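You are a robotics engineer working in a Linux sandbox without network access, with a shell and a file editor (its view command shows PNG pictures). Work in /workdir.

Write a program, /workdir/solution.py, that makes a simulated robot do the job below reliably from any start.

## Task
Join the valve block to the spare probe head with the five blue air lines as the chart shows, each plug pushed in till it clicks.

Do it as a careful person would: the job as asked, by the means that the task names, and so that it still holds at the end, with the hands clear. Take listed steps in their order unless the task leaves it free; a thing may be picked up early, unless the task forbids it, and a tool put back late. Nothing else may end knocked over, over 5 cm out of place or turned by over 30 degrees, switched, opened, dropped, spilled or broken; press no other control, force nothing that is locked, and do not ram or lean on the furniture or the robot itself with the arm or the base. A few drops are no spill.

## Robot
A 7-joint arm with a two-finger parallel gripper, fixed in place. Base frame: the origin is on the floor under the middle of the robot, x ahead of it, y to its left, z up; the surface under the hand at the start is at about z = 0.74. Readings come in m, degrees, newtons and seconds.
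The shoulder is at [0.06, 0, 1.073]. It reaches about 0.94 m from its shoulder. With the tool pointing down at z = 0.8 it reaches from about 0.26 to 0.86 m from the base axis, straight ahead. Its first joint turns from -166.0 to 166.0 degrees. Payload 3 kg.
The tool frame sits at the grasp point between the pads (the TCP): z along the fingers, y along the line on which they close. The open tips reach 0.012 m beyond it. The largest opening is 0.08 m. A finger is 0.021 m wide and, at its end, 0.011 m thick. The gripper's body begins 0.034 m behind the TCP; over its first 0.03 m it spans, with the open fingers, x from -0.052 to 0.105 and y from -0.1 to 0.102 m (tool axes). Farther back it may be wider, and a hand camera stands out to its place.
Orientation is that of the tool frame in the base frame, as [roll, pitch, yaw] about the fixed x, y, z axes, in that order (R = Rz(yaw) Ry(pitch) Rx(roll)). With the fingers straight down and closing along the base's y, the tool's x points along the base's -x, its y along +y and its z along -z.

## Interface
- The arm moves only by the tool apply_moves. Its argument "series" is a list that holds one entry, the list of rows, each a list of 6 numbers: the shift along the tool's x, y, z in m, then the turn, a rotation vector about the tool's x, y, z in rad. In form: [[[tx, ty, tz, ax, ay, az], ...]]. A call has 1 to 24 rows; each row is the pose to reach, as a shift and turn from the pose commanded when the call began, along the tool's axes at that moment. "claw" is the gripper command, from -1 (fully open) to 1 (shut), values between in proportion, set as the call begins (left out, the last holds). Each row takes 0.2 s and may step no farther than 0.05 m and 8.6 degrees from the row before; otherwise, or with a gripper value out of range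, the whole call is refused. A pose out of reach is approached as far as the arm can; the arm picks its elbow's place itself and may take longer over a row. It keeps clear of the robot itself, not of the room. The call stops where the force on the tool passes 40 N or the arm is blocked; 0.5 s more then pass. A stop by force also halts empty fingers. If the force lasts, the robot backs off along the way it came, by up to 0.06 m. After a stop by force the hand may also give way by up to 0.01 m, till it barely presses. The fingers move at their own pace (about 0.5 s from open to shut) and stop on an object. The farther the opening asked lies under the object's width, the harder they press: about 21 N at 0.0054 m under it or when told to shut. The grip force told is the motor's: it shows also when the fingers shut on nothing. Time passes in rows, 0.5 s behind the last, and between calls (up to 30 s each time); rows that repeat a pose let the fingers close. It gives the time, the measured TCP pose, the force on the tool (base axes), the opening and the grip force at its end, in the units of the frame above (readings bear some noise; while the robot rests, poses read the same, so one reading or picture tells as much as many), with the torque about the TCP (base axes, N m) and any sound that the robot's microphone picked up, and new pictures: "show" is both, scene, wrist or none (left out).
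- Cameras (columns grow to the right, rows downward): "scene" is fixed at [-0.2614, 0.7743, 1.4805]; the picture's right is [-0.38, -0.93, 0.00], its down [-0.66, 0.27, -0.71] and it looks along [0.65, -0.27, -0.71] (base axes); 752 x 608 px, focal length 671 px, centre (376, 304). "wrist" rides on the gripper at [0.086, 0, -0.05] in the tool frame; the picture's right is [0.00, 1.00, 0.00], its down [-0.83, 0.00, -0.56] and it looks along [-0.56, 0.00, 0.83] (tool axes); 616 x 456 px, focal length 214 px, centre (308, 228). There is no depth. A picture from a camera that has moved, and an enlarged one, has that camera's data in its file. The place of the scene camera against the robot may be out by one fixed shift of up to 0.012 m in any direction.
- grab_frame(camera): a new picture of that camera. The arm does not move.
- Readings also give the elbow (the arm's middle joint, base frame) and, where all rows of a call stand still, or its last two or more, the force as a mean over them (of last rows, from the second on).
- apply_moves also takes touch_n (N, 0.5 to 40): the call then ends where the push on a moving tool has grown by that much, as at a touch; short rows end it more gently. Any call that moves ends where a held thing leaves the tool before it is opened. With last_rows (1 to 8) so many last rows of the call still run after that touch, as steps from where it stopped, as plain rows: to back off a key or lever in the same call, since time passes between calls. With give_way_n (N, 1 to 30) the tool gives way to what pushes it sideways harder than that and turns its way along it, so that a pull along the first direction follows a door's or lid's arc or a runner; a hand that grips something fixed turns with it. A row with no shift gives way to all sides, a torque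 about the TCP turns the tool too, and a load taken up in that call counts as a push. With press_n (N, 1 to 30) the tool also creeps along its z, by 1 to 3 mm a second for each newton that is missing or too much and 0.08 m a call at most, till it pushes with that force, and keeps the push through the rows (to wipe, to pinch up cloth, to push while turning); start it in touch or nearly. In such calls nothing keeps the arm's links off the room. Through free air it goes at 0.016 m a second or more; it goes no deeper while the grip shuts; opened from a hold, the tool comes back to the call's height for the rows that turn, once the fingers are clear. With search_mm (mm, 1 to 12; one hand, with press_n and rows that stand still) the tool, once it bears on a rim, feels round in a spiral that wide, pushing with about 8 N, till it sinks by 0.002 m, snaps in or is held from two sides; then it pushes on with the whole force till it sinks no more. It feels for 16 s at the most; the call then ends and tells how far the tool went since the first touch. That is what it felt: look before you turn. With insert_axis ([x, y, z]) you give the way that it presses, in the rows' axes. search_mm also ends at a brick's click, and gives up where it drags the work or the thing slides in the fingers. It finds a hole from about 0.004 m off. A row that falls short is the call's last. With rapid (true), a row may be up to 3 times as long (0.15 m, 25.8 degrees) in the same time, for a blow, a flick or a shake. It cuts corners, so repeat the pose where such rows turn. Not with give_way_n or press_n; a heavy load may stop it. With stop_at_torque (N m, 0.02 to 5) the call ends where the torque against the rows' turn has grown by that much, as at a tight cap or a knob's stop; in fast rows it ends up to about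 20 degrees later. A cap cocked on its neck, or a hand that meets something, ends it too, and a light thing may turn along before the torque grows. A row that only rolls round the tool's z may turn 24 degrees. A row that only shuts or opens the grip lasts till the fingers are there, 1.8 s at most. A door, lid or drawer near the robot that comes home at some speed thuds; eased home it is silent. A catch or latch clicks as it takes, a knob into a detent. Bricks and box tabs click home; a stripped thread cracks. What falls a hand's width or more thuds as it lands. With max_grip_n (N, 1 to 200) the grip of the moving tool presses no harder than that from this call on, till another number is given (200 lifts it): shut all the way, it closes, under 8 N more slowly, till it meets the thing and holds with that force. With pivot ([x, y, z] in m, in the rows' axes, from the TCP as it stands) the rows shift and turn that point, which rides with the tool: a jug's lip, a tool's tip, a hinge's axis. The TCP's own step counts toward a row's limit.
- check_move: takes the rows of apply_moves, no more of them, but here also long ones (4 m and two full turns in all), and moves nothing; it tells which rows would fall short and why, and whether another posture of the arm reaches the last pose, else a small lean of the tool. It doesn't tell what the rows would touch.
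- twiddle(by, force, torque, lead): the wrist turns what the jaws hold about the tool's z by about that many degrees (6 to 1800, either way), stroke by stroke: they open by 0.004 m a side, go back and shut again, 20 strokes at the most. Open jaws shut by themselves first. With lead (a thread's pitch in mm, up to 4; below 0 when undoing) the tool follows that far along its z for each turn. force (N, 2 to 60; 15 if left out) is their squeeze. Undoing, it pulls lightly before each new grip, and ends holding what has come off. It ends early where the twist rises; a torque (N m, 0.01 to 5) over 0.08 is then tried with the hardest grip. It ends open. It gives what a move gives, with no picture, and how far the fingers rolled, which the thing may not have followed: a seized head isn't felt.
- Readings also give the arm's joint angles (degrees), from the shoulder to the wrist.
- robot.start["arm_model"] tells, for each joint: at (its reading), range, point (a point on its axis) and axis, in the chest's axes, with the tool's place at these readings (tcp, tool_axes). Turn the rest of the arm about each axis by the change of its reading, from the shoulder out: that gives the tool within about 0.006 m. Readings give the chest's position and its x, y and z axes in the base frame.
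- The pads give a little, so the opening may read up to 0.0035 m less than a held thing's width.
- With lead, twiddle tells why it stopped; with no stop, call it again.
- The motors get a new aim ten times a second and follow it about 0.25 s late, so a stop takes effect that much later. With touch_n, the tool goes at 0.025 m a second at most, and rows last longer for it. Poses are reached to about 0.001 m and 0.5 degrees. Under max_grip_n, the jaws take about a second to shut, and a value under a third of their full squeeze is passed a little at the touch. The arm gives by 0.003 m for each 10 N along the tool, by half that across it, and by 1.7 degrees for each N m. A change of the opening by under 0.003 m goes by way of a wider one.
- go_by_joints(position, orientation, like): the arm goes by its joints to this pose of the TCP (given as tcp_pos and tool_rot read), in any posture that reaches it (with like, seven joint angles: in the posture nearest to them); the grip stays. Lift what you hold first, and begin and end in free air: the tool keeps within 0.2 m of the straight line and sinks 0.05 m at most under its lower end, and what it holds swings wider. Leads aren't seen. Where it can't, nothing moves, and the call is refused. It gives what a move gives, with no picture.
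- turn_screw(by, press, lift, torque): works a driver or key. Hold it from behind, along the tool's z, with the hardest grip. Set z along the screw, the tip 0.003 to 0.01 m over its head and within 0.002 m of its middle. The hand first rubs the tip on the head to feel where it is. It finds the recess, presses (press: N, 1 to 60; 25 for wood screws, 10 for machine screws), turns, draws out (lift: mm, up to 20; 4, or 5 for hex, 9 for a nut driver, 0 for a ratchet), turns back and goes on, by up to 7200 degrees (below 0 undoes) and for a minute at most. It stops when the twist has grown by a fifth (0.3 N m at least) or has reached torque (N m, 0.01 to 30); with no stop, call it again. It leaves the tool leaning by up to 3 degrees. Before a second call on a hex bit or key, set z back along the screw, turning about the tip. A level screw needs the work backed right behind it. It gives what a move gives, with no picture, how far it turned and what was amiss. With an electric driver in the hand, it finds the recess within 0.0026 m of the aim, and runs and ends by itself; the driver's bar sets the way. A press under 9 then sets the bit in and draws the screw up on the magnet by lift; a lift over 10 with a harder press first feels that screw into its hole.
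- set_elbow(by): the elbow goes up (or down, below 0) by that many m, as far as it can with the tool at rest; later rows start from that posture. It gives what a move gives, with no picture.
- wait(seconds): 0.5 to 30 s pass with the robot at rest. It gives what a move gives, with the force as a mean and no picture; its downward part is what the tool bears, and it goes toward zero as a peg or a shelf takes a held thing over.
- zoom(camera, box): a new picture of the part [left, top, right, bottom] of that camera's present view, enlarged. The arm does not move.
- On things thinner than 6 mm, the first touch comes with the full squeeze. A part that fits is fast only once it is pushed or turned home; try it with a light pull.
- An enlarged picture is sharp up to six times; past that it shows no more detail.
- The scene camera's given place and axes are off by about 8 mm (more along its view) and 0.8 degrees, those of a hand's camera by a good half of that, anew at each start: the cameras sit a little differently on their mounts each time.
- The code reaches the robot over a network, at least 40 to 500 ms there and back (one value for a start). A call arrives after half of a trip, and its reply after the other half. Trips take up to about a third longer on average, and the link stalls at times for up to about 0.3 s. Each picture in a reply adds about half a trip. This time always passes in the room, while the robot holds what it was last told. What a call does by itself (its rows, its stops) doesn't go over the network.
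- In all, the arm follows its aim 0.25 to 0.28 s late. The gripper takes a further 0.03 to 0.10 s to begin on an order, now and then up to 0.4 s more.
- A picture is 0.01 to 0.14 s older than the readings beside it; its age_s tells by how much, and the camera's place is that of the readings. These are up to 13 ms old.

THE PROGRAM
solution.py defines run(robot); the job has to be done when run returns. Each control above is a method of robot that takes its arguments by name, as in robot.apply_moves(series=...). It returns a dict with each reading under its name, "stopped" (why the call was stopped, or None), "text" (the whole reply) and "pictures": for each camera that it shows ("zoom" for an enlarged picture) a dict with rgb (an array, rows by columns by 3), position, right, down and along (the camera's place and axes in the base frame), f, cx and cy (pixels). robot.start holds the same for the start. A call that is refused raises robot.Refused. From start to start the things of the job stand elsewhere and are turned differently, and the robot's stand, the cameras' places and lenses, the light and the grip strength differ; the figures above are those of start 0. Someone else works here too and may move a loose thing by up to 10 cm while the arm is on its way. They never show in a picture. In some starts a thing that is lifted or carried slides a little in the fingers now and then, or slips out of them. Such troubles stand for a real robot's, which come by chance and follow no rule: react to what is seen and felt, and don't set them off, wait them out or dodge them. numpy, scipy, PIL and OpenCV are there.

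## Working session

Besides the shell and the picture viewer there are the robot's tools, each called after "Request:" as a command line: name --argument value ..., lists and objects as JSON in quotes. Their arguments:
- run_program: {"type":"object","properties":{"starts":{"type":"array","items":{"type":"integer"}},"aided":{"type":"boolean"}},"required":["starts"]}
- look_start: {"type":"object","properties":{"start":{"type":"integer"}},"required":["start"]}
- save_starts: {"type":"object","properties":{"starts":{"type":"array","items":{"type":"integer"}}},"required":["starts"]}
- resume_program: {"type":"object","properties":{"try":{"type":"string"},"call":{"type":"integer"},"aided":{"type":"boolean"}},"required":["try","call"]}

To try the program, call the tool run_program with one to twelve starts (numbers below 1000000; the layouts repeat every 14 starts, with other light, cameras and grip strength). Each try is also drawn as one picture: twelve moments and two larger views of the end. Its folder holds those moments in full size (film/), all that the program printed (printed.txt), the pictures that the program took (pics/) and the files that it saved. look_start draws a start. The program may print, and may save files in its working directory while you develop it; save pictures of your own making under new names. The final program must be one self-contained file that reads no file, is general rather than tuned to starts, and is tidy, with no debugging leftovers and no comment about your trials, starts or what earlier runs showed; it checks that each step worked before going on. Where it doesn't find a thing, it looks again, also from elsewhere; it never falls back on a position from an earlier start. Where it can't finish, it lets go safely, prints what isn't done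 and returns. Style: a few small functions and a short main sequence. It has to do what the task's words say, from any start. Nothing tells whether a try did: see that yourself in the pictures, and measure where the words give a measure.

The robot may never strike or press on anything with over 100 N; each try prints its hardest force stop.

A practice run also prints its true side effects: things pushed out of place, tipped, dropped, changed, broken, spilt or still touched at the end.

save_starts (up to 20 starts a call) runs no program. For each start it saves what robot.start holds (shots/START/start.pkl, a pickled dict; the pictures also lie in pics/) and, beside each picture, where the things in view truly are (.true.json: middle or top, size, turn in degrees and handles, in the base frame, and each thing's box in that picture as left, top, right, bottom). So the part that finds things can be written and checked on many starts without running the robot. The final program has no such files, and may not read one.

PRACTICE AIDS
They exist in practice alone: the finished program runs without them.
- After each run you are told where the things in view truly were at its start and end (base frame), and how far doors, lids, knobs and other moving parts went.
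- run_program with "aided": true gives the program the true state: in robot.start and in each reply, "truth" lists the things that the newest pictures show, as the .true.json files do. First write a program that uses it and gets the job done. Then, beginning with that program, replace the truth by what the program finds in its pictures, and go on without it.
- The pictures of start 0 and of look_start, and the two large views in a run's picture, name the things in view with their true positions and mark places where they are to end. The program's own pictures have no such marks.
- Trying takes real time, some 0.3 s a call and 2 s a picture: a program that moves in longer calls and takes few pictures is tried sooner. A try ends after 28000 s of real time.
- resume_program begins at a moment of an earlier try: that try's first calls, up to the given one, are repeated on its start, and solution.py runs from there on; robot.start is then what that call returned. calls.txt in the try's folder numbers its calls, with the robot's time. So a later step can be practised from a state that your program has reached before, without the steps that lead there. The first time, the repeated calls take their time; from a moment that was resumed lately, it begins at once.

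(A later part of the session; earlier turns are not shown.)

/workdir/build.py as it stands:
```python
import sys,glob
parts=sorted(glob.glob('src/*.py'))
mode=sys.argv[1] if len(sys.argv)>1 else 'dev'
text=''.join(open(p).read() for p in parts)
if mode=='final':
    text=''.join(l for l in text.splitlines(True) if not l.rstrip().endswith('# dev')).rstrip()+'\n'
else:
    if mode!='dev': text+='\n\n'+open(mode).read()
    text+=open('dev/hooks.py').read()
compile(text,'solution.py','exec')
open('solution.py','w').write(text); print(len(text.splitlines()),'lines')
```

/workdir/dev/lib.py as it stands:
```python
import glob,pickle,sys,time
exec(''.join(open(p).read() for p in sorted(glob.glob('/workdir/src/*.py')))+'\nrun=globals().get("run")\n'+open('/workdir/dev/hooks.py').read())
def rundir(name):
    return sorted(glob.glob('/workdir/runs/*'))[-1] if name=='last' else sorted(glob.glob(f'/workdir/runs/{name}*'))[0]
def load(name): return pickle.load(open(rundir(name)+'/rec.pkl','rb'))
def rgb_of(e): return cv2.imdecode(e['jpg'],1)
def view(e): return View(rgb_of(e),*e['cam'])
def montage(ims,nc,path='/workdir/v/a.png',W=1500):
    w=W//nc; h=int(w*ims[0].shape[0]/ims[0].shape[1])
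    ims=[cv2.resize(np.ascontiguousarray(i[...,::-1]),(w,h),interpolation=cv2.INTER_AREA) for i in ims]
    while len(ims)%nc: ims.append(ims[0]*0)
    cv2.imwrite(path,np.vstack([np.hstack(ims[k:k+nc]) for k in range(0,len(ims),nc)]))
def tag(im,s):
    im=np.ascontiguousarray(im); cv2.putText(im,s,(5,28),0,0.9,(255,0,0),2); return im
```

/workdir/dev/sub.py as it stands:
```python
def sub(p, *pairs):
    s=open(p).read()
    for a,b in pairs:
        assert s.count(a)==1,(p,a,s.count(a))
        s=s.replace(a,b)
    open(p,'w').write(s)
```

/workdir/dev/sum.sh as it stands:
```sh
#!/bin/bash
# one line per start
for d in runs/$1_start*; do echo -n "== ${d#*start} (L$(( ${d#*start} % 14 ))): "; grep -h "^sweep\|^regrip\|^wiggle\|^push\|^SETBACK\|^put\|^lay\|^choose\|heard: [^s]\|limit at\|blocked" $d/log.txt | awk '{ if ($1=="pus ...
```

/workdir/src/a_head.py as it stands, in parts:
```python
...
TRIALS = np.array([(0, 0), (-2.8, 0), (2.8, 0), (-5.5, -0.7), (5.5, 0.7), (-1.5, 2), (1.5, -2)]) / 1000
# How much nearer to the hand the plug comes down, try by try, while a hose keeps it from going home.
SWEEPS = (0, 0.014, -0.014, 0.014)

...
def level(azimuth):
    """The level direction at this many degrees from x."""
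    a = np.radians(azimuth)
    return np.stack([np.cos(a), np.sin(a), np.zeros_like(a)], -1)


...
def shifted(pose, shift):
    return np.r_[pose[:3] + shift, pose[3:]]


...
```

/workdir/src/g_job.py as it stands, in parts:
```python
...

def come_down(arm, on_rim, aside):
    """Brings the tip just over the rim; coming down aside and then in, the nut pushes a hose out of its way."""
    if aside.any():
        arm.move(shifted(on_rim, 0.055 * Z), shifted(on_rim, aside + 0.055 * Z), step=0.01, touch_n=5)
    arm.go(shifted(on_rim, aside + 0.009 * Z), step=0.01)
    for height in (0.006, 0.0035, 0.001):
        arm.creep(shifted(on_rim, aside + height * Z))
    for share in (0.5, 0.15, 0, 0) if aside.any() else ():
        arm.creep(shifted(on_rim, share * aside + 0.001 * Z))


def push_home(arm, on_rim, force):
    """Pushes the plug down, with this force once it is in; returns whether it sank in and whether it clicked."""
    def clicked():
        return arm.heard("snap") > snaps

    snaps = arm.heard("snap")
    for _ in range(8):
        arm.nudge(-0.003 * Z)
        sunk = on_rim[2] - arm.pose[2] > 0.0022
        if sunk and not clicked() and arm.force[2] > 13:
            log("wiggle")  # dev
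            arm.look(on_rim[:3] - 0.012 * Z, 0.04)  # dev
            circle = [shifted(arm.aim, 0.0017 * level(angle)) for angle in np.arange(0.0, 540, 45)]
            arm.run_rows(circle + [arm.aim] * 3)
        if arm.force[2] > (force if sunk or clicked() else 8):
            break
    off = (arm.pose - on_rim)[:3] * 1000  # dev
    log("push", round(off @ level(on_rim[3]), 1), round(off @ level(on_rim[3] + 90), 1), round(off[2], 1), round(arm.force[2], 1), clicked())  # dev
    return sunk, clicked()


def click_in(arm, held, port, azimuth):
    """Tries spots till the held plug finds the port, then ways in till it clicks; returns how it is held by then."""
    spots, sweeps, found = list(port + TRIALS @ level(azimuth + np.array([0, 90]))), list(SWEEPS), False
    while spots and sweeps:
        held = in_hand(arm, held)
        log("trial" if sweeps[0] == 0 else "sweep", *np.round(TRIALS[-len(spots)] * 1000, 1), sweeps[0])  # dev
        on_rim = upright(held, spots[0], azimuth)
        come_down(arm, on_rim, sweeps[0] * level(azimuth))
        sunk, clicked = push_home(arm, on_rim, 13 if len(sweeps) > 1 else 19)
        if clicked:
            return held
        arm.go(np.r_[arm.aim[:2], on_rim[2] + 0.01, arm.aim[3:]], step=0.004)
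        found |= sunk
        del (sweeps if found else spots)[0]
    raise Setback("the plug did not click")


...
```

View /workdir/v/a.png

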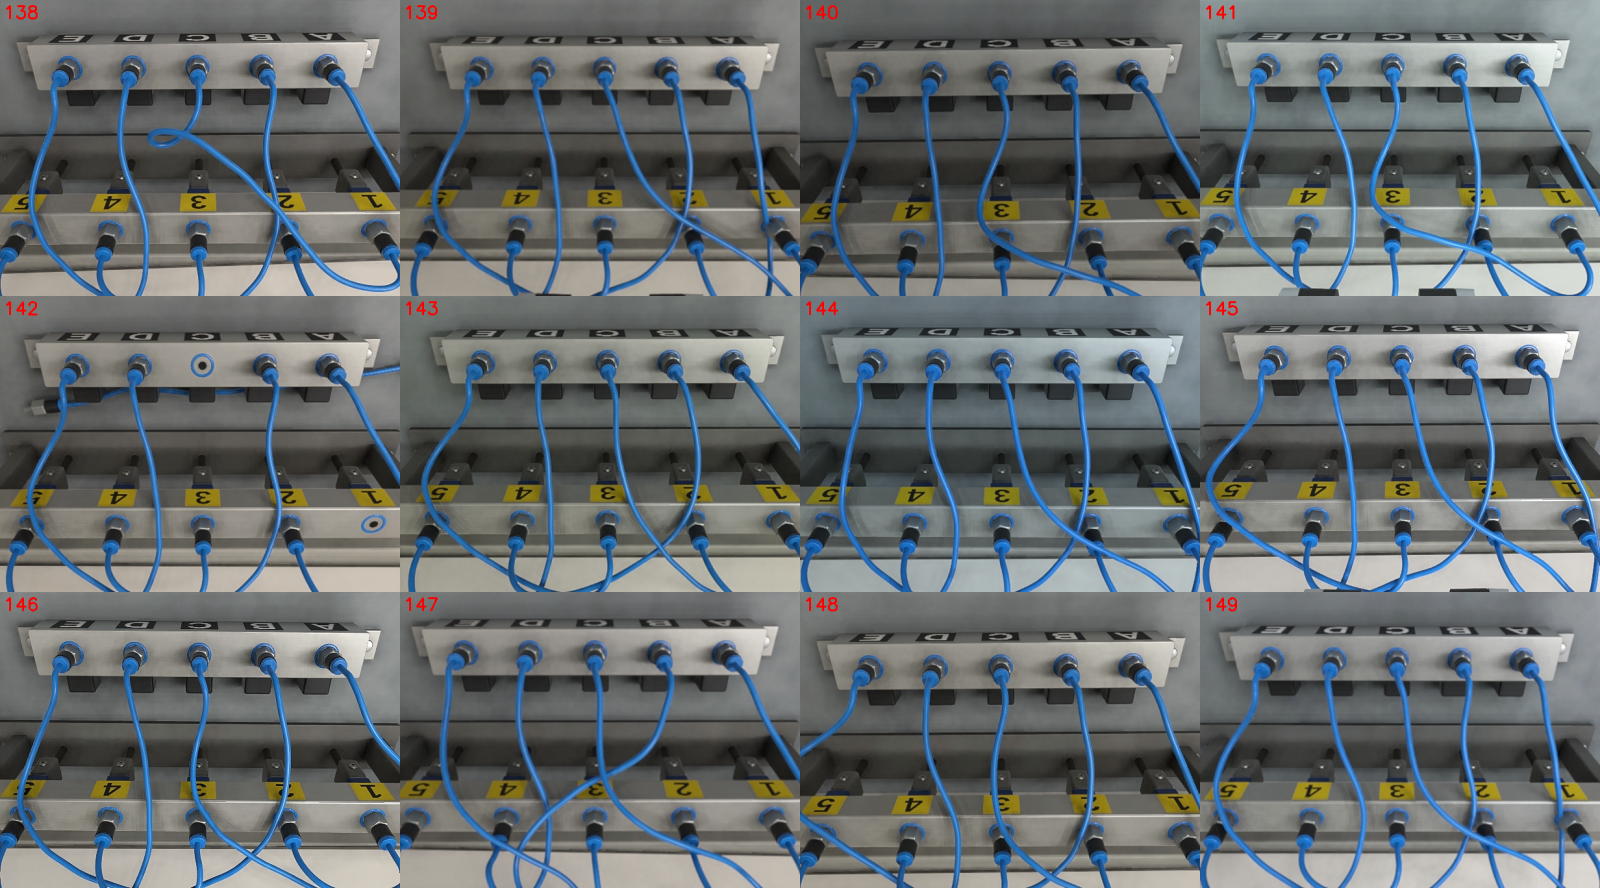

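```bash
cd /workdir && python - <<'E'
exec(open('dev/sub.py').read())
s=open('src/g_job.py').read()
a=s.index('def come_down'); b=s.index('def push_home')
s=s[:a]+'''def come_down(arm, on_rim, radius):
    """Brings the tip just over the rim, and circles the port there to push a hose out of the nut's way."""
    arm.go(shifted(on_rim, 0.009 * Z), step=0.01)
    for height in (0.006, 0.0035, 0.001):
        arm.creep(shifted(on_rim, height * Z))
    if radius:
        arm.look(on_rim[:3] - 0.012 * Z, 0.04)  # dev
        circle = [shifted(arm.aim, radius * level(angle)) for angle in np.arange(0.0, 420, 30)]
        arm.move(*circle, arm.aim, step=0.007, touch_n=6)
        for _ in range(2):
            arm.creep(shifted(on_rim, 0.001 * Z))
        arm.look(on_rim[:3] - 0.012 * Z, 0.04)  # dev


'''+s[b:]
open('src/g_job.py','w').write(s)
sub('src/g_job.py',("come_down(arm, on_rim, sweeps[0] * level(azimuth))","come_down(arm, on_rim, sweeps[0])"))
sub('src/a_head.py',("""# How much nearer to the hand the plug comes down, try by try, while a hose keeps it from going home.
SWEEPS = (0, 0.014, -0.014, 0.014)""","""# How wide the tip circles a port, try by try, while a hose keeps the plug from going home.
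SWEEPS = (0, 0.012, -0.016, 0.02)"""))
E
cat > dev/e16.py <<'E'
_join_all = join_all
def join_all(job, pairs):
    return _join_all(job, sorted(pairs)[::-1])
E
python build.py dev/e16.py; python - <<'E'
import re
src=open('/workdir/solution.py').read()
exec(src)
class R: pass
class A:
    aim=np.array([0,0,0.1,-105,-45,0.])
    def go(s,*a,**k): pass
    def creep(s,*a,**k): pass
    def look(s,*a,**k): pass
    def move(s,*a,**k): print(len(a),a[1])
come_down(A(),A.aim,0); come_down(A(),A.aim,0.012)
E
```

```text
1280 lines
15 [   0.0103923    0.006        0.1       -105.         -45.           0.       ]
```

Request:
run_program --starts '[112,116,117,118,122,123,131,132,154,159]'

```text
start 112: the program ran to its end; ended at 776 s after 472 calls; force stops 0; side effects: none; picture: runs/048_start112/film.png
truly, at the start (base frame, m): blue air line middle [0.216, 0.482, 0.743]; air line plug middle [0.096, 0.602, 0.746], turned 132.0 degrees; air line plug middle [0.33, 0.358, 0.746], turned 126.0 degrees; blue air line middle [0.285, 0.466, 0.743]; air line plug middle [0.179, 0.598, 0.746], turned 126.0 degrees; air line plug middle [0.385, 0.331, 0.746], turned 120.0 degrees; blue air line middle [0.234, 0.566, 0.743]; air line plug middle [0.12, 0.69, 0.746], turned 130.0 degrees; air line plug middle [0.345, 0.438, 0.746], turned 124.0 degrees; blue air line middle [0.275, 0.612, 0.743]; air line plug middle [0.152, 0.728, 0.746], turned 134.0 degrees; air line plug middle [0.393, 0.492, 0.746], turned 128.0 degrees; blue air line middle [0.295, 0.654, 0.743]; air line plug middle [0.168, 0.765, 0.746], turned 136.0 degrees; air line plug middle [0.418, 0.539, 0.746], turned 130.0 degrees; spring retainer middle [0.033, 0.689, 0.757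], turned -45.0 degrees
truly, at the end (base frame, m): blue air line middle [0.392, 0.722, 0.863]; air line plug middle [0.347, 0.806, 0.861], turned 87.0 degrees; air line plug middle [0.37, 0.648, 0.785], turned -164.0 degrees; blue air line middle [0.468, 0.674, 0.867]; air line plug middle [0.437, 0.715, 0.862], turned 61.0 degrees; air line plug middle [0.438, 0.58, 0.785], turned -162.0 degrees; blue air line middle [0.469, 0.656, 0.887]; air line plug middle [0.528, 0.625, 0.861], turned 91.0 degrees; air line plug middle [0.404, 0.614, 0.786], turned -165.0 degrees; blue air line middle [0.419, 0.712, 0.879]; air line plug middle [0.482, 0.67, 0.861], turned 88.0 degrees; air line plug middle [0.336, 0.682, 0.786], turned -169.0 degrees; blue air line middle [0.383, 0.739, 0.872]; air line plug middle [0.302, 0.716, 0.785], turned 11.0 degrees; air line plug middle [0.392, 0.761, 0.861], turned -88.0 degrees; spring retainer middle [0.033, 0.689, 0.757], turned -45.0 degrees
All five lines are joined.
real time 846

start 116: the program ran to its end; ended at 869 s after 451 calls; force stops 0; side effects: none; picture: runs/048_start116/film.png
truly, at the start (base frame, m): blue air line middle [0.153, 0.475, 0.743]; air line plug middle [0.032, 0.593, 0.746], turned 133.0 degrees; air line plug middle [0.27, 0.353, 0.746], turned 127.0 degrees; blue air line middle [0.207, 0.475, 0.743]; air line plug middle [0.081, 0.588, 0.746], turned 135.0 degrees; air line plug middle [0.328, 0.357, 0.746], turned 129.0 degrees; blue air line middle [0.22, 0.52, 0.743]; air line plug middle [0.097, 0.636, 0.746], turned 134.0 degrees; air line plug middle [0.339, 0.4, 0.746], turned 128.0 degrees; blue air line middle [0.271, 0.519, 0.743]; air line plug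 middle [0.148, 0.634, 0.746], turned 134.0 degrees; air line plug middle [0.39, 0.399, 0.746], turned 128.0 degrees; blue air line middle [0.228, 0.583, 0.743]; air line plug middle [0.096, 0.687, 0.746], turned 139.0 degrees; air line plug middle [0.357, 0.473, 0.746], turned 133.0 degrees; bearing shell middle [0.394, 0.257, 0.75], turned -45.0 degrees
truly, at the end (base frame, m): blue air line middle [0.433, 0.621, 0.886]; air line plug middle [0.492, 0.589, 0.861], turned 89.0 degrees; air line plug middle [0.368, 0.579, 0.785], turned -173.0 degrees; blue air line middle [0.445, 0.615, 0.863]; air line plug middle [0.403, 0.545, 0.785], turned 5.0 degrees; air line plug middle [0.402, 0.68, 0.861], turned -85.0 degrees; blue air line middle [0.363, 0.697, 0.867]; air line plug middle [0.311, 0.77, 0.861], turned 98.0 degrees; air line plug middle [0.335, 0.613, 0.785], turned -169.0 degrees; blue air line middle [0.308, 0.743, 0.884]; air line plug middle [0.357, 0.725, 0.861], turned 85.0 degrees; air line plug middle [0.267, 0.681, 0.785], turned -156.0 degrees; blue air line middle [0.394, 0.659, 0.882]; air line plug middle [0.301, 0.647, 0.785], turned 16.0 degrees; air line plug middle [0.447, 0.635, 0.861], turned -83.0 degrees; spring retainer middle [-0.003, 0.653, 0.757], turned -45.0 degrees
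All five lines are joined.
real time 815

start 117: the program ran to its end; ended at 946 s after 486 calls; force stops 0; side effects: none; picture: runs/048_start117/film.png
truly, at the start (base frame, m): blue air line middle [0.066, 0.501, 0.743]; air line plug middle [-0.037, 0.633, 0.746], turned 132.0 degrees; air line plug middle [0.156, 0.361, 0.746], turned 124.0 degrees; blue air line middle [0.133, 0.407, 0.744]; air line plug middle [0.024, 0.535, 0.747], turned -12.0 degrees; air line plug middle [0.242, 0.279, 0.746], turned 88.0 degrees; blue air line middle [0.132, 0.48, 0.743]; air line plug middle [0.01, 0.598, 0.746], turned 133.0 degrees; air line plug middle [0.249, 0.359, 0.746], turned 123.0 degrees; blue air line middle [0.192, 0.467, 0.743]; air line plug middle [0.069, 0.583, 0.746], turned 134.0 degrees; air line plug middle [0.31, 0.347, 0.746], turned 128.0 degrees; blue air line middle [0.248, 0.521, 0.743]; air line plug middle [0.116, 0.627, 0.746], turned 143.0 degrees; air line plug middle [0.38, 0.415, 0.746], turned 143.0 degrees; spring retainer middle [-0.109, 0.618, 0.757], turned -45.0 degrees
truly, at the end (base frame, m): blue air line middle [0.324, 0.583, 0.89]; air line plug middle [0.386, 0.554, 0.861], turned 91.0 degrees; air line plug middle [0.263, 0.544, 0.785], turned -167.0 degrees; blue air line middle [0.313, 0.612, 0.864]; air line plug middle [0.296, 0.644, 0.861], turned 91.0 degrees; air line plug middle [0.296, 0.509, 0.785], turned -160.0 degrees; blue air line middle [0.24, 0.644, 0.871]; air line plug middle [0.229, 0.578, 0.785], turned 15.0 degrees; air line plug middle [0.205, 0.735, 0.861], turned -93.0 degrees; blue air line middle [0.266, 0.629, 0.897]; air line plug middle [0.341, 0.599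, 0.861], turned 94.0 degrees; air line plug middle [0.194, 0.611, 0.786], turned -157.0 degrees; blue air line middle [0.198, 0.705, 0.886]; air line plug middle [0.25, 0.69, 0.861], turned 92.0 degrees; air line plug middle [0.16, 0.645, 0.786], turned -167.0 degrees; spring retainer middle [-0.109, 0.618, 0.757], turned -45.0 degrees
All five lines are joined.
real time 1118

start 118: the program ran to its end; ended at 875 s after 471 calls; force stops 0; side effects: none; picture: runs/048_start118/film.png
truly, at the start (base frame, m): blue air line middle [0.056, 0.447, 0.743]; air line plug middle [-0.064, 0.566, 0.746], turned 132.0 degrees; air line plug middle [0.171, 0.324, 0.746], turned 127.0 degrees; blue air line middle [0.116, 0.453, 0.743]; air line plug middle [-0.004, 0.572, 0.746], turned 132.0 degrees; air line plug middle [0.232, 0.331, 0.746], turned 127.0 degrees; blue air line middle [0.15, 0.492, 0.743]; air line plug middle [0.017, 0.596, 0.746], turned 138.0 degrees; air line plug middle [0.279, 0.384, 0.746], turned 131.0 degrees; blue air line middle [0.093, 0.576, 0.743]; air line plug middle [-0.027, 0.695, 0.746], turned 133.0 degrees; air line plug middle [0.207, 0.452, 0.746], turned 124.0 degrees; blue air line middle [0.123, 0.608, 0.743]; air line plug middle [0.013, 0.736, 0.746], turned 128.0 degrees; air line plug middle [0.229, 0.477, 0.746], turned 122.0 degrees; spring retainer middle [-0.144, 0.653, 0.757], turned -45.0 degrees
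truly, at the end (base frame, m): blue air line middle [0.304, 0.621, 0.88]; air line plug middle [0.351, 0.589, 0.861], turned 79.0 degrees; air line plug middle [0.227, 0.579, 0.785], turned -167.0 degrees; blue air line middle [0.287, 0.599, 0.856]; air line plug middle [0.261, 0.68, 0.861], turned 91.0 degrees; air line plug middle [0.261, 0.545, 0.785], turned 174.0 degrees; blue air line middle [0.219, 0.699, 0.867]; air line plug middle [0.193, 0.613, 0.785], turned 18.0 degrees; air line plug middle [0.17, 0.77, 0.861], turned -89.0 degrees; blue air line middle [0.257, 0.653, 0.873]; air line plug middle [0.159, 0.647, 0.785], turned 8.0 degrees; air line plug middle [0.306, 0.635, 0.861], turned -92.0 degrees; blue air line middle [0.168, 0.743, 0.883]; air line plug middle [0.215, 0.725, 0.861], turned 83.0 degrees; air line plug middle [0.125, 0.681, 0.785], turned -167.0 degrees; spring retainer middle [-0.144, 0.653, 0.757], turned -45.0 degrees
All five lines are joined.
real time 936

start 122: the program ran to its end; ended at 924 s after 474 calls; force stops 1, the hardest at 40 N; side effects: none; picture: runs/048_start122/film.png
truly, at the start (base frame, m): blue air line middle [0.075, 0.4, 0.743]; air line plug middle [-0.047, 0.518, 0.746], turned 133.0 degrees; air line plug middle [0.192, 0.279, 0.746], turned 127.0 degrees; blue air line middle [0.067, 0.467, 0.743]; air line plug middle [-0.054, 0.585, 0.746], turned 133.0 degrees; air line plug middle [0.184, 0.345, 0.746], turned 127.0 degrees; blue air line middle [0.131, 0.474, 0.743]; air line plug middle [0.001, 0.582, 0.746], turned 137.0 degrees; air line plug middle [0.257, 0.362, 0.746], turned 132.0 degrees; blue air line middle [0.16, 0.509, 0.743]; air line plug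 middle [0.039, 0.626, 0.746], turned 132.0 degrees; air line plug middle [0.277, 0.387, 0.746], turned 123.0 degrees; blue air line middle [0.181, 0.56, 0.743]; air line plug middle [0.063, 0.681, 0.746], turned 131.0 degrees; air line plug middle [0.294, 0.435, 0.746], turned 126.0 degrees; rod cap middle [0.34, 0.261, 0.754], turned -45.0 degrees
truly, at the end (base frame, m): blue air line middle [0.345, 0.585, 0.877]; air line plug middle [0.387, 0.554, 0.862], turned 91.0 degrees; air line plug middle [0.263, 0.544, 0.785], turned -166.0 degrees; blue air line middle [0.32, 0.561, 0.854]; air line plug middle [0.296, 0.644, 0.861], turned 82.0 degrees; air line plug middle [0.297, 0.51, 0.785], turned -174.0 degrees; blue air line middle [0.252, 0.655, 0.874]; air line plug middle [0.229, 0.578, 0.785], turned 12.0 degrees; air line plug middle [0.205, 0.735, 0.861], turned -89.0 degrees; blue air line middle [0.27, 0.631, 0.895]; air line plug middle [0.341, 0.599, 0.861], turned 91.0 degrees; air line plug middle [0.195, 0.611, 0.785], turned -168.0 degrees; blue air line middle [0.2, 0.706, 0.886]; air line plug middle [0.251, 0.69, 0.861], turned 89.0 degrees; air line plug middle [0.161, 0.645, 0.785], turned -166.0 degrees; spring retainer middle [-0.109, 0.618, 0.757], turned -45.0 degrees
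All five lines are joined.
real time 938

start 123: the program ran to its end; ended at 935 s after 496 calls; force stops 0; side effects: none; picture: runs/048_start123/film.png
truly, at the start (base frame, m): blue air line middle [0.113, 0.498, 0.743]; air line plug middle [-0.012, 0.611, 0.746], turned 135.0 degrees; air line plug middle [0.234, 0.381, 0.746], turned 129.0 degrees; blue air line middle [0.151, 0.591, 0.743]; air line plug middle [0.065, 0.737, 0.747], turned 123.0 degrees; air line plug middle [0.232, 0.443, 0.747], turned 120.0 degrees; blue air line middle [0.238, 0.711, 0.81]; air line plug middle [0.349, 0.81, 0.831], turned 127.0 degrees; air line plug middle [0.178, 0.575, 0.749], turned -17.0 degrees; blue air line middle [0.177, 0.578, 0.744]; air line plug middle [0.036, 0.67, 0.746], turned 15.0 degrees; air line plug middle [0.312, 0.479, 0.746], turned 92.0 degrees; blue air line middle [0.26, 0.595, 0.743]; air line plug middle [0.143, 0.716, 0.746], turned 131.0 degrees; air line plug middle [0.373, 0.469, 0.746], turned 125.0 degrees; spring retainer middle [-0.038, 0.689, 0.757], turned -45.0 degrees
truly, at the end (base frame, m): blue air line middle [0.305, 0.71, 0.865]; air line plug middle [0.276, 0.806, 0.861], turned 89.0 degrees; air line plug middle [0.3, 0.648, 0.785], turned 177.0 degrees; blue air line middle [0.424, 0.601, 0.848]; air line plug middle [0.457, 0.624, 0.861], turned 89.0 degrees; air line plug middle [0.333, 0.614, 0.785], turned -178.0 degrees; blue air line middle [0.388, 0.634, 0.851]; air line plug middle [0.367, 0.715, 0.861], turned 150.0 degrees; air line plug middle [0.367, 0.58, 0.785], turned -155.0 degrees; blue air line middle [0.277, 0.78, 0.88]; air line plug middle [0.321, 0.76, 0.861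], turned 85.0 degrees; air line plug middle [0.231, 0.716, 0.785], turned -168.0 degrees; blue air line middle [0.355, 0.673, 0.864]; air line plug middle [0.412, 0.67, 0.861], turned 89.0 degrees; air line plug middle [0.265, 0.682, 0.785], turned -177.0 degrees; spring retainer middle [-0.038, 0.689, 0.757], turned -45.0 degrees
All five lines are joined.
real time 989

start 131: the program ran to its end; ended at 965 s after 470 calls; force stops 0; side effects: none; picture: runs/048_start131/film.png
truly, at the start (base frame, m): blue air line middle [0.066, 0.501, 0.743]; air line plug middle [-0.037, 0.633, 0.746], turned 132.0 degrees; air line plug middle [0.156, 0.361, 0.746], turned 124.0 degrees; blue air line middle [0.133, 0.407, 0.744]; air line plug middle [0.024, 0.535, 0.747], turned -12.0 degrees; air line plug middle [0.242, 0.279, 0.746], turned 88.0 degrees; blue air line middle [0.132, 0.48, 0.743]; air line plug middle [0.01, 0.598, 0.746], turned 133.0 degrees; air line plug middle [0.249, 0.359, 0.746], turned 123.0 degrees; blue air line middle [0.192, 0.467, 0.743]; air line plug middle [0.069, 0.583, 0.746], turned 134.0 degrees; air line plug middle [0.31, 0.347, 0.746], turned 128.0 degrees; blue air line middle [0.248, 0.521, 0.743]; air line plug middle [0.116, 0.627, 0.746], turned 143.0 degrees; air line plug middle [0.38, 0.415, 0.746], turned 143.0 degrees; rod cap middle [0.34, 0.261, 0.754], turned -45.0 degrees
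truly, at the end (base frame, m): blue air line middle [0.326, 0.584, 0.889]; air line plug middle [0.386, 0.554, 0.861], turned 86.0 degrees; air line plug middle [0.262, 0.544, 0.785], turned -177.0 degrees; blue air line middle [0.317, 0.61, 0.865]; air line plug middle [0.296, 0.645, 0.861], turned 80.0 degrees; air line plug middle [0.297, 0.51, 0.785], turned -155.0 degrees; blue air line middle [0.235, 0.641, 0.869]; air line plug middle [0.229, 0.578, 0.786], turned 11.0 degrees; air line plug middle [0.206, 0.735, 0.861], turned -90.0 degrees; blue air line middle [0.267, 0.63, 0.896]; air line plug middle [0.341, 0.599, 0.862], turned 90.0 degrees; air line plug middle [0.194, 0.611, 0.785], turned -164.0 degrees; blue air line middle [0.208, 0.711, 0.878]; air line plug middle [0.251, 0.69, 0.861], turned 88.0 degrees; air line plug middle [0.161, 0.645, 0.785], turned -166.0 degrees; spring retainer middle [-0.109, 0.618, 0.757], turned -45.0 degrees
All five lines are joined.
real time 982

start 132: the program ran to its end; ended at 1024 s after 566 calls; force stops 0; side effects: none; picture: runs/048_start132/film.png
truly, at the start (base frame, m): blue air line middle [0.056, 0.447, 0.743]; air line plug middle [-0.064, 0.566, 0.746], turned 132.0 degrees; air line plug middle [0.171, 0.324, 0.746], turned 127.0 degrees; blue air line middle [0.116, 0.453, 0.743]; air line plug middle [-0.004, 0.572, 0.746], turned 132.0 degrees; air line plug middle [0.232, 0.331, 0.746], turned 127.0 degrees; blue air line middle [0.15, 0.492, 0.743]; air line plug middle [0.017, 0.596, 0.746], turned 138.0 degrees; air line plug middle [0.279, 0.384, 0.746], turned 131.0 degrees; blue air line middle [0.093, 0.576, 0.743]; air line plug middle [-0.027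, 0.695, 0.746], turned 133.0 degrees; air line plug middle [0.207, 0.452, 0.746], turned 124.0 degrees; blue air line middle [0.123, 0.608, 0.743]; air line plug middle [0.013, 0.736, 0.746], turned 128.0 degrees; air line plug middle [0.229, 0.477, 0.746], turned 122.0 degrees; air line chart middle [0.382, 0.777, 0.953], turned -45.0 degrees
truly, at the end (base frame, m): blue air line middle [0.313, 0.565, 0.847]; air line plug middle [0.351, 0.589, 0.861], turned 36.0 degrees; air line plug middle [0.227, 0.579, 0.785], turned 128.0 degrees; blue air line middle [0.271, 0.586, 0.851]; air line plug middle [0.261, 0.68, 0.861], turned 89.0 degrees; air line plug middle [0.261, 0.545, 0.785], turned 171.0 degrees; blue air line middle [0.215, 0.689, 0.87]; air line plug middle [0.193, 0.613, 0.785], turned 12.0 degrees; air line plug middle [0.17, 0.77, 0.861], turned -91.0 degrees; blue air line middle [0.162, 0.739, 0.889]; air line plug middle [0.215, 0.725, 0.862], turned 89.0 degrees; air line plug middle [0.125, 0.681, 0.785], turned -164.0 degrees; blue air line middle [0.237, 0.675, 0.886]; air line plug middle [0.159, 0.647, 0.785], turned 17.0 degrees; air line plug middle [0.306, 0.635, 0.861], turned -94.0 degrees; spring retainer middle [-0.144, 0.653, 0.757], turned -45.0 degrees
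Line E-3: the plug has slid in the fingers.
Line B-4: the plug is not where it was seen.
Line B-4: the plug is not where it was seen.
All five lines are joined.
real time 1244

start 154: the program ran to its end; ended at 877 s after 538 calls; force stops 0; side effects: none; picture: runs/048_start154/film.png
truly, at the start (base frame, m): blue air line middle [0.216, 0.482, 0.743]; air line plug middle [0.096, 0.601, 0.746], turned 132.0 degrees; air line plug middle [0.33, 0.358, 0.746], turned 126.0 degrees; blue air line middle [0.285, 0.466, 0.743]; air line plug middle [0.179, 0.598, 0.746], turned 126.0 degrees; air line plug middle [0.385, 0.331, 0.746], turned 120.0 degrees; blue air line middle [0.234, 0.566, 0.743]; air line plug middle [0.12, 0.69, 0.746], turned 130.0 degrees; air line plug middle [0.345, 0.438, 0.746], turned 124.0 degrees; blue air line middle [0.275, 0.612, 0.743]; air line plug middle [0.152, 0.728, 0.746], turned 134.0 degrees; air line plug middle [0.393, 0.492, 0.746], turned 128.0 degrees; blue air line middle [0.295, 0.654, 0.743]; air line plug middle [0.168, 0.765, 0.746], turned 136.0 degrees; air line plug middle [0.418, 0.539, 0.746], turned 130.0 degrees; bearing shell middle [0.429, 0.292, 0.75], turned -45.0 degrees
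truly, at the end (base frame, m): blue air line middle [0.391, 0.722, 0.861]; air line plug middle [0.347, 0.806, 0.861], turned 92.0 degrees; air line plug middle [0.37, 0.648, 0.785], turned -166.0 degrees; blue air line middle [0.469, 0.674, 0.866]; air line plug middle [0.437, 0.715, 0.861], turned 62.0 degrees; air line plug middle [0.438, 0.58, 0.785], turned -170.0 degrees; blue air line middle [0.47, 0.656, 0.887]; air line plug middle [0.528, 0.625, 0.861], turned 89.0 degrees; air line plug middle [0.404, 0.614, 0.785], turned -169.0 degrees; blue air line middle [0.422, 0.711, 0.879]; air line plug middle [0.482, 0.67, 0.861], turned 92.0 degrees; air line plug middle [0.336, 0.682, 0.785], turned -159.0 degrees; blue air line middle [0.381, 0.731, 0.867]; air line plug middle [0.302, 0.716, 0.785], turned 7.0 degrees; air line plug middle [0.392, 0.76, 0.861], turned -92.0 degrees; spring retainer middle [0.033, 0.689, 0.757], turned -45.0 degrees
Looking again: the valve block and the probe head are not in view.
Line A-2: the plug is not where it was seen.
All five lines are joined.
real time 982

start 159: the program ran to its end; ended at 918 s after 486 calls; force stops 0; side effects: none; picture: runs/048_start159/film.png
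truly, at the start (base frame, m): blue air line middle [0.066, 0.501, 0.743]; air line plug middle [-0.037, 0.633, 0.746], turned 132.0 degrees; air line plug middle [0.156, 0.361, 0.746], turned 124.0 degrees; blue air line middle [0.133, 0.407, 0.744]; air line plug middle [0.024, 0.535, 0.747], turned -12.0 degrees; air line plug middle [0.242, 0.279, 0.746], turned 88.0 degrees; blue air line middle [0.132, 0.48, 0.743]; air line plug middle [0.01, 0.598, 0.746], turned 133.0 degrees; air line plug middle [0.249, 0.359, 0.746], turned 123.0 degrees; blue air line middle [0.192, 0.467, 0.743]; air line plug middle [0.069, 0.583, 0.746], turned 134.0 degrees; air line plug middle [0.31, 0.347, 0.746], turned 128.0 degrees; blue air line middle [0.248, 0.521, 0.743]; air line plug middle [0.116, 0.627, 0.746], turned 143.0 degrees; air line plug middle [0.38, 0.415, 0.746], turned 143.0 degrees; rod cap middle [0.34, 0.261, 0.754], turned -45.0 degrees
truly, at the end (base frame, m): blue air line middle [0.327, 0.584, 0.889]; air line plug middle [0.386, 0.554, 0.861], turned 84.0 degrees; air line plug middle [0.263, 0.543, 0.785], turned -168.0 degrees; blue air line middle [0.311, 0.612, 0.864]; air line plug middle [0.296, 0.644, 0.861], turned 86.0 degrees; air line plug middle [0.296, 0.51, 0.785], turned -161.0 degrees; blue air line middle [0.239, 0.643, 0.87]; air line plug middle [0.229, 0.577, 0.785], turned 12.0 degrees; air line plug middle [0.205, 0.735, 0.861], turned -89.0 degrees; blue air line middle [0.268, 0.631, 0.895]; air line plug middle [0.341, 0.599, 0.861], turned 84.0 degrees; air line plug middle [0.195, 0.611, 0.785], turned -166.0 degrees; blue air line middle [0.199, 0.706, 0.887]; air line plug middle [0.251, 0.69, 0.861], turned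 89.0 degrees; air line plug middle [0.161, 0.645, 0.785], turned -164.0 degrees; spring retainer middle [-0.109, 0.618, 0.757], turned -45.0 degrees
All five lines are joined.
real time 969
```

```bash
cd /workdir; cp -r src old/src_ctx8d; sh dev/sum.sh 048 | cut -c1-260;  grep -n "thud\|limit at\|blocked" runs/048*/log.txt | cut -c1-300; grep -h "come_down.*stopped" runs/048*/log.txt | cut -c1-220
```

```text
== 112 (L0): Dl+ Dr+ Dl+ D+ Dl+ D+ oput Dl+ D+ oput Dl+ D+ ports ABCDE12345
== 116 (L4): Dl+ D+ Dl+ D+ Dl+ D+ Dl+ D+ oput Dl+ D+ ports ABCDE12345
== 117 (L5): Dl+ D+ Dl+ D+ Dl+ D+ oput Dl+ DwvS+ oput Dl+ D+ ports ABCDE12345
== 118 (L6): Dl+ D+ Dl+ D+ Dl+ D+ oput Dl+ D+ oput Dl+ D+ ports ABCDE12345
== 122 (L10): Dl+ D+ Dl+ Dw+ D{STOP}l+ D+ oput Dl+ D+ oput Dl+ D+ ports ABCDE12345
== 123 (L11): oput Dl+ D+ Dl+ D+ Dl+ D+ oput Dl+ D+ oput Dl+ D+ ports ABCDE12345
== 131 (L5): Dl+ D+ Dl+ D+ Dl+ D+ oput Dl+ D+ oput Dl+ D+ ports ABCDE12345
== 132 (L6): Dl[the plug has slid in the fingers] put Dl+ D+ Dl+ D+ Dl+ D+ o[the plug is not where it was seen] o[the plug is not where it was seen] oput Dl+ D+ oput Dl+ DwvS+ ports ABCDE12345
== 154 (L0): Dl+ Dr+ Dl+ D+ Dl+ D+ oput Dl+ D+ o[the plug is not where it was seen] oput oput Dl+ DwvS+ ports ABCDE12345
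== 159 (L5): Dl--+ D+ Dl+ D+ Dl+ D+ oput Dl+ D+ oput Dl+ D+ ports ABCDE12345
runs/048_start122/log.txt:237:  [383 pick_up] [-151.  -157.1   15.6] [-175   44    0] miss 0.8 0.2 F [1.1 0.3 3.8] gap 10.6 q [38, 60, 58, 121, 74, -6, 34] el 1.19 stopped in row 2: the force on the tool passed its limit at 40 N (the readings are from after the stop)
```

```bash
cd /workdir && sed -n 228,241p runs/048_start122/log.txt | sed 's/ q \[[^]]*\] el [0-9.]*//; s/,ax\[[^]]*\]//g' | cut -c1-230; grep -B6 -A2 "limit at" runs/045_start124/log.txt | sed 's/ q \[[^]]*\] el [0-9.]*//; s/,ax\[[^]]*\]//g' | cut -c1-230; cat > /tmp/t63.py <<'E'
exec(open('/workdir/dev/lib.py').read())
ims=[]
for n in ('048_start117','048_start132','048_start154'):
    R=load(n); ks=[k for k,e in enumerate(R) if e['label'] in('push_home','come_down')]; print(n,ks)
    ims+=[tag(rgb_of(R[k]),f"{n[-3:]} {k} {R[k]['label']}") for k in ks[-3:]]
montage(ims,3)
E
python /tmp/t63.py
```

```text
choose Plug([-156.  -159.     6.3],az-170,s0.70) direct 11.667
  [371 close_look] [-142.2 -223.7  126.6] [-170   30    0] miss 1.1 0.4 F [-0.5  0.2 -0.8] gap 22.6
  <pic 46 close_look>
  [374 close_look] [-155.4 -159.1   67.3] [-170   45    0] miss 1.7 0.2 F [ 1.  -0.3 -1. ] gap 22.6
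  <pic 47 close_look>
close Plug([-154.  -156.     6.3],az180,s1.00) Plug([-155.  -156.     6.3],az180,s1.00) Plug([-154.5 -156.     6.3],az180,s1.00) Plug([-154.3 -156.7    6.3],az-175,s0.87) Plug([-154.4 -156.7    6.3],az-175,s0.87)
  [376 pick_up] [-154.  -155.9   38.7] [-175   44    0] miss 2.0 0.1 F [-0.1  0.5  0.7] gap 22.6
  [378 creep] [-151.7 -156.1   33.9] [-175   44    0] miss 1.6 0.1 F [ 0.   0.  -0.2] gap 22.6
  [382 pick_up] [-151.3 -156.7   15.5] [-175   44    0] miss 1.1 0.1 F [-0.2  0.1  0.8] gap 22.2
  [383 pick_up] [-151.  -157.1   15.6] [-175   44    0] miss 0.8 0.2 F [1.1 0.3 3.8] gap 10.6 stopped in row 2: the force on the tool passed its limit at 40 N (the readings are from after the stop)
  [385 pick_up] [-151.  -156.8   15.6] [-175   44    0] miss 0.3 0.1 F [ 0.3 -0.1 -0.2] gap 10.6
  [387 draw] [-149.5 -156.7   45.7] [-175   44    0] miss 1.5 0.1 F [0.6 0.5 0.4] gap 10.6
  [398 draw] [ -12.5 -143.9  241.6] [-175   45    0] miss 1.4 0.3 F [-0.   0.1 -0.7] gap 10.6
  [404 draw] [   0.  -151.3  385.7] [-175   45    0] miss 1.5 0.3 F [-0.1 -1.5  0.1] gap 10.6
  <pic 11 close_look>
  [43 close_look] [-177.3 -221.3   66.9] [-170   45    0] miss 1.7 0.1 F [ 0.6 -0.5  0.2] gap 21.9
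  <pic 12 close_look>
close Plug([-178.  -221.     6.3],az-170,s1.00) Plug([-178.  -221.     6.3],az-170,s1.00) Plug([-178.  -221.     6.3],az-170,s1.00) Plug([-178.3 -220.8    6.3],az-172,s0.83) Plug([-178.4 -220.8    6.3],az-172,s0.85)
  [46 pick_up] [-176.  -220.6   37.4] [-172   45    0] miss 0.5 0.3 F [0.1 0.6 0.2] gap 21.9
  [47 creep] [-176.1 -220.6   34.3] [-172   45    0] miss 0.5 0.2 F [ 0.1 -0.4 -0.1] gap 21.9
  [50 pick_up] [-176.5 -220.5   17.1] [-172   45    0] miss 0.4 0.2 F [ 0.6 -1.1  0.5] gap 21.9 stopped in row 13: the force on the tool passed its limit at 40 N (the readings are from after the stop)
  [52 pick_up] [-176.4 -220.4   17.2] [-172   45    0] miss 0.1 0.1 F [-0. -0. -0.] gap 10.9
  [54 draw] [-176.1 -220.3   46.9] [-172   45    0] miss 0.5 0.1 F [ 0.4 -0.4 -0.1] gap 10.9
048_start117 [80, 83, 84]
048_start132 [126, 129, 130]
048_start154 [117, 120, 121]
```

View /workdir/v/a.png

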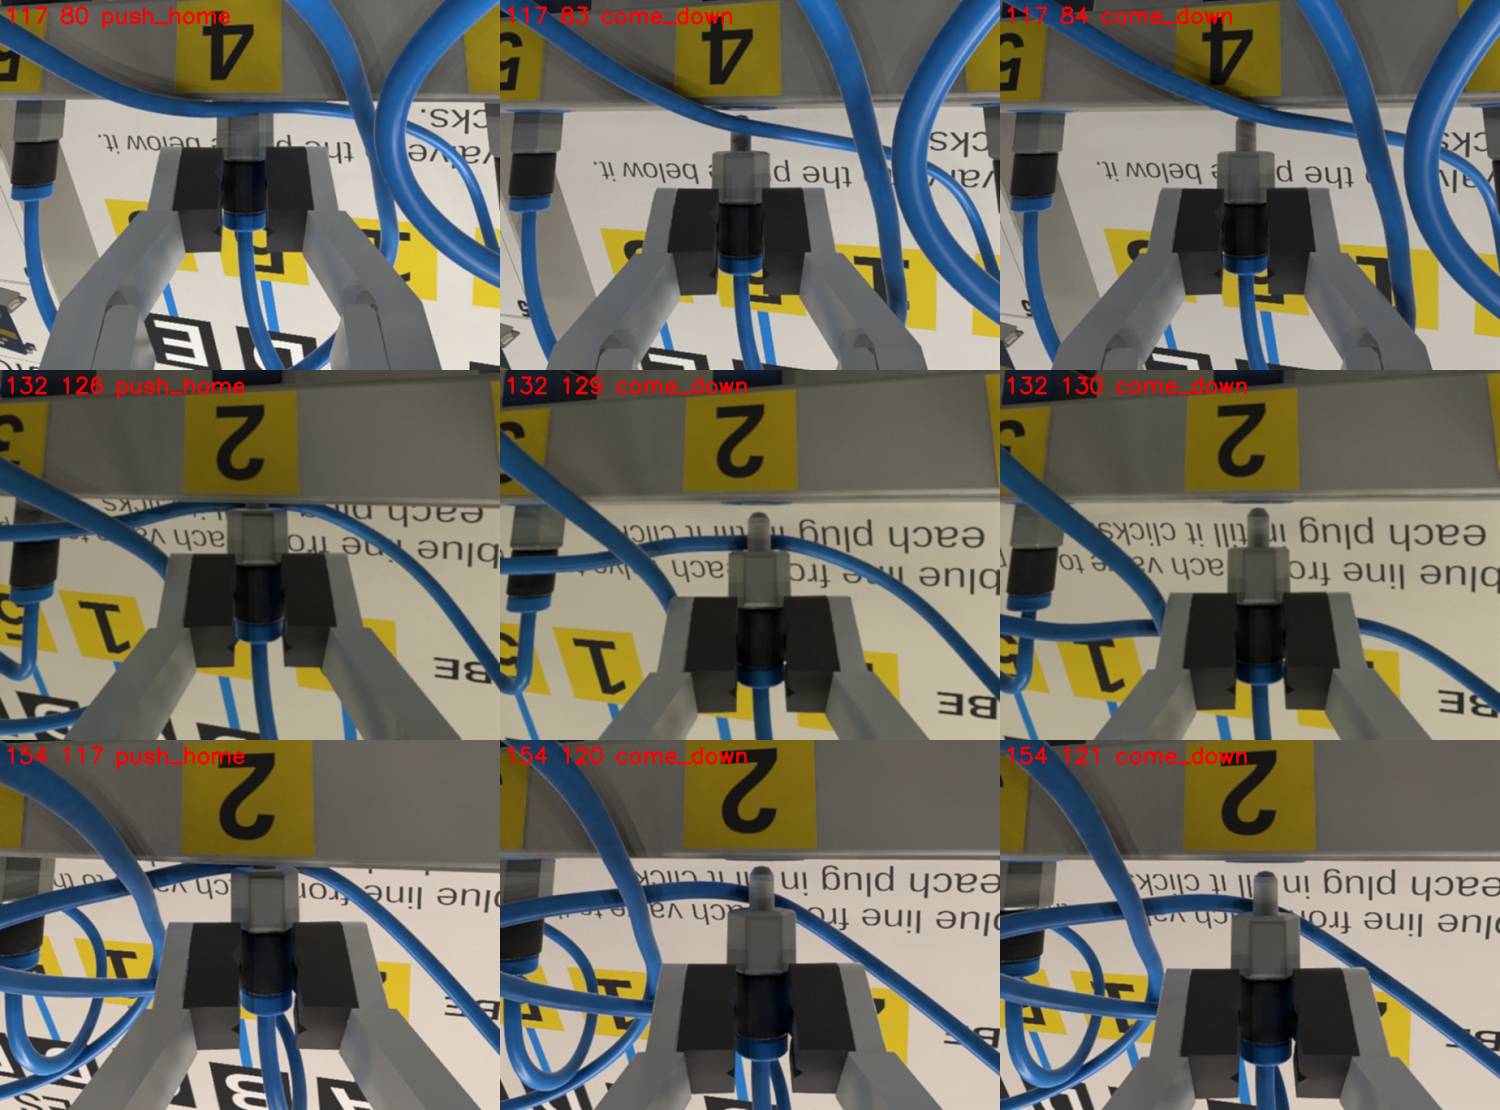

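```bash
cd /workdir && for n in 016_start2 017_start16 018_start16 019_start16 020_start16 021_start16 022_start16 023_start16; do echo "=== $n $(wc -l < runs/$n/log.txt)"; done; ls -la --time-style=+%H:%M dev/e*.py | awk '{print $5,$6,$7}' | tr '\n' ';'; echo; for f in e6 e7 e8 e9 e10; do echo "--- $f"; cut -c1-200 dev/$f.py | head -45; done
```

```text
=== 016_start2 22
=== 017_start16 18
=== 018_start16 8
=== 019_start16 13
=== 020_start16 12
=== 021_start16 23
=== 022_start16 12
=== 023_start16 21
1425 07:42 dev/e1.py;81 12:09 dev/e10.py;1389 12:15 dev/e11.py;1153 15:06 dev/e12.py;1223 16:24 dev/e13.py;1118 17:04 dev/e14.py;32 17:17 dev/e15.py;94 19:02 dev/e16.py;3987 07:45 dev/e2.py;1576 08:40 dev/e3.py;1530 08:49 dev/e4.py;868 10:37 dev/e5.py;1904 11:01 dev/e6.py;1318 11:12 dev/e7.py;1424 12:07 dev/e8.py;337 12:06 dev/e9.py;
--- e6
def resumed(robot, origin, frame, mount):
    robot.start.setdefault("pictures", {})
    robot.start["pictures"]["wrist"] = robot.grab_frame(camera="wrist")["pictures"]["wrist"]
    robot.start["pictures"]["scene"] = robot.grab_frame(camera="scene")["pictures"]["scene"]
    arm = Arm(robot)
    arm.shift_frame(np.array(origin), np.array(frame))
    arm.mount = np.array(mount)
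    return arm
def scene_at(arm, point, half=75):
    c = arm.view_of(arm.robot.start['pictures']['scene'], np.zeros(6))
    px = c.project(np.array(point))
    r = arm.robot.zoom(camera='scene', box=[int(v) for v in np.r_[px - [half, half * 0.8], px + [half, half * 0.8]]])
    record(arm, arm.view_of(r['pictures']['zoom'], np.zeros(6)), r, 'sc')
def run(robot):
    arm = resumed(robot, [0.19333435, 0.61268584, 0.73960838], [[0.7070204, 0.70719316, 0], [-0.70719316, 0.7070204, 0], [0, 0, 1.]], [-0.0008651, 0.00155398, -0.00041962, -0.00119266, 0.004155, 0.002
    grasp = pose_at([-0.1665, 0.0115, 0.0158], 28, 35, 0)
    arm.move(shifted(arm.aim, 0.03 * Z), step=0.015, claw=claw_for(0.02))
    arm.go(shifted(grasp, 0.09 * Z), step=0.015)
    arm.move(shifted(grasp, 0.021 * Z), step=0.004, touch_n=4)
    arm.creep(shifted(grasp, 0.017 * Z))
    arm.move(shifted(arm.aim, (grasp - arm.pose)[:3] - 0.001 * Z), step=0.0015, touch_n=4)
    arm.open_to(0)
    arm.nudge(0.004 * Z)
    arm.look(np.array([-0.14, 0.03, 0]), 0.06)
    stages = [[-0.166, 0.025, 0.022, 25, 35, 10], [-0.162, 0.038, 0.027, 22, 38, 20], [-0.158, 0.047, 0.032, 20, 42, 24]]
    for s in stages:
        log(hand_room(np.array(s), FIXTURE))
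        arm.move(np.array(s), step=0.003, touch_n=15)
    for k in range(16):
        arm.nudge(0.002 * level(170))
        if np.linalg.norm(arm.force) > 30 or arm.gap < 0.001: break
        if k % 5 == 0: arm.look(np.array([-0.12, 0.03, 0]), 0.06)
    arm.look(np.array([-0.12, 0.03, 0]), 0.06)
--- e7
def resumed(robot, origin, frame, mount):
    robot.start.setdefault("pictures", {})
    robot.start["pictures"]["wrist"] = robot.grab_frame(camera="wrist")["pictures"]["wrist"]
    robot.start["pictures"]["scene"] = robot.grab_frame(camera="scene")["pictures"]["scene"]
    arm = Arm(robot)
    arm.shift_frame(np.array(origin), np.array(frame))
    arm.mount = np.array(mount)
    return arm
def scene_at(arm, point, half=75):
    c = arm.view_of(arm.robot.start['pictures']['scene'], np.zeros(6))
    px = c.project(np.array(point))
    r = arm.robot.zoom(camera='scene', box=[int(v) for v in np.r_[px - [half, half * 0.8], px + [half, half * 0.8]]])
    record(arm, arm.view_of(r['pictures']['zoom'], np.zeros(6)), r, 'sc')
FRAME = ([0.2996769, 0.6478987, 0.7398904], [[0.707494, 0.7067194, 0.0], [-0.7067194, 0.707494, 0.0], [0.0, 0.0, 1.0]], [-0.0013507, 0.0013023, 0.0061339, 0.0061916, -0.0040502, -0.0007871])
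def run(robot):
    arm = resumed(robot, *FRAME)
    arm.aim = shifted(arm.pose, -0.0092 * Z)
    P = PORTS[8] + 0.01 * Z
    scene_at(arm, P + 0.03 * Z, 60); arm.look(P, 0.03); arm.look(P, 0.09)
    arm.nudge(0.007 * Z)
    arm.open_to(OPENING)
    arm.look(P, 0.03)
    arm.move(shifted(arm.aim, 0.035 * level(-105) + 0.018 * Z), step=0.005)
    scene_at(arm, P + 0.03 * Z, 60); arm.look(P, 0.03)
--- e8
def run(robot):
    arm = Arm(robot)
    arm.shift_frame(*find_fixture(arm.view_of(robot.start["pictures"]["scene"], np.zeros(6)), BENCH_HEIGHT))
    def swing(pose, like=True):
        position = arm.origin + arm.frame @ pose[:3]
        orientation = Rotation.from_matrix(arm.frame @ axes_of(pose)).as_euler("xyz", degrees=True)
        kw = dict(like=[float(azimuth_of(position)), 10, 0, 115, 0, 65, 0]) if like else {}
        try:
            arm.note(robot.go_by_joints(position=position.tolist(), orientation=orientation.tolist(), **kw), pose)
            log("swung", like); return True
        except robot.Refused as e:
            log("refused", like, str(e)[:400])
    if swing(REST): return
    def chk(name, *way):
        log(name, robot.check_move(series=arm.series(arm.path(way, 0.1, 70)))["text"][:500].replace("\n", " | "))
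    def small():
        for a in range(0, 360, 45):
            t = robot.check_move(series=arm.series([shifted(arm.aim, k * 0.04 * level(float(a)) @ arm.frame) for k in range(1, 7)]))["text"]
            log(a, t[:110])
    small()
    for k in range(2):
        r = robot.set_elbow(by=0.1); arm.note(r, arm.aim); log(r["elbow"])
        chk("straight", np.r_[REST[:2], arm.aim[2:]])
        if swing(REST): return
    if swing(arm.aim): swing(REST); return
    for d in (0.02, 0.05, 0.1):
        if swing(shifted(arm.aim, d * unit([1, 1, 0]) @ arm.frame)): swing(REST); return
--- e9
def run(robot):
    arm = Arm(robot)
    arm.move(pose_at([0.25, 0.5, 1.25], 45, 0))
    arm.move(pose_at([0.25, 0.5, 1.25], 45, -45))
    arm.move(pose_at([0.25, 0.5, 1.25], 45, -60))
    arm.look(np.array([-0.156, 0.172, 1.2]), 0.8)
    arm.move(pose_at([-0.05, 0.62, 1.25], 80, -60))
    arm.look(np.array([-0.156, 0.172, 1.2]), 0.8)
--- e10
def run(robot):
    arm = Arm(robot)
    find_bench(arm); print(read_chart(arm))
```

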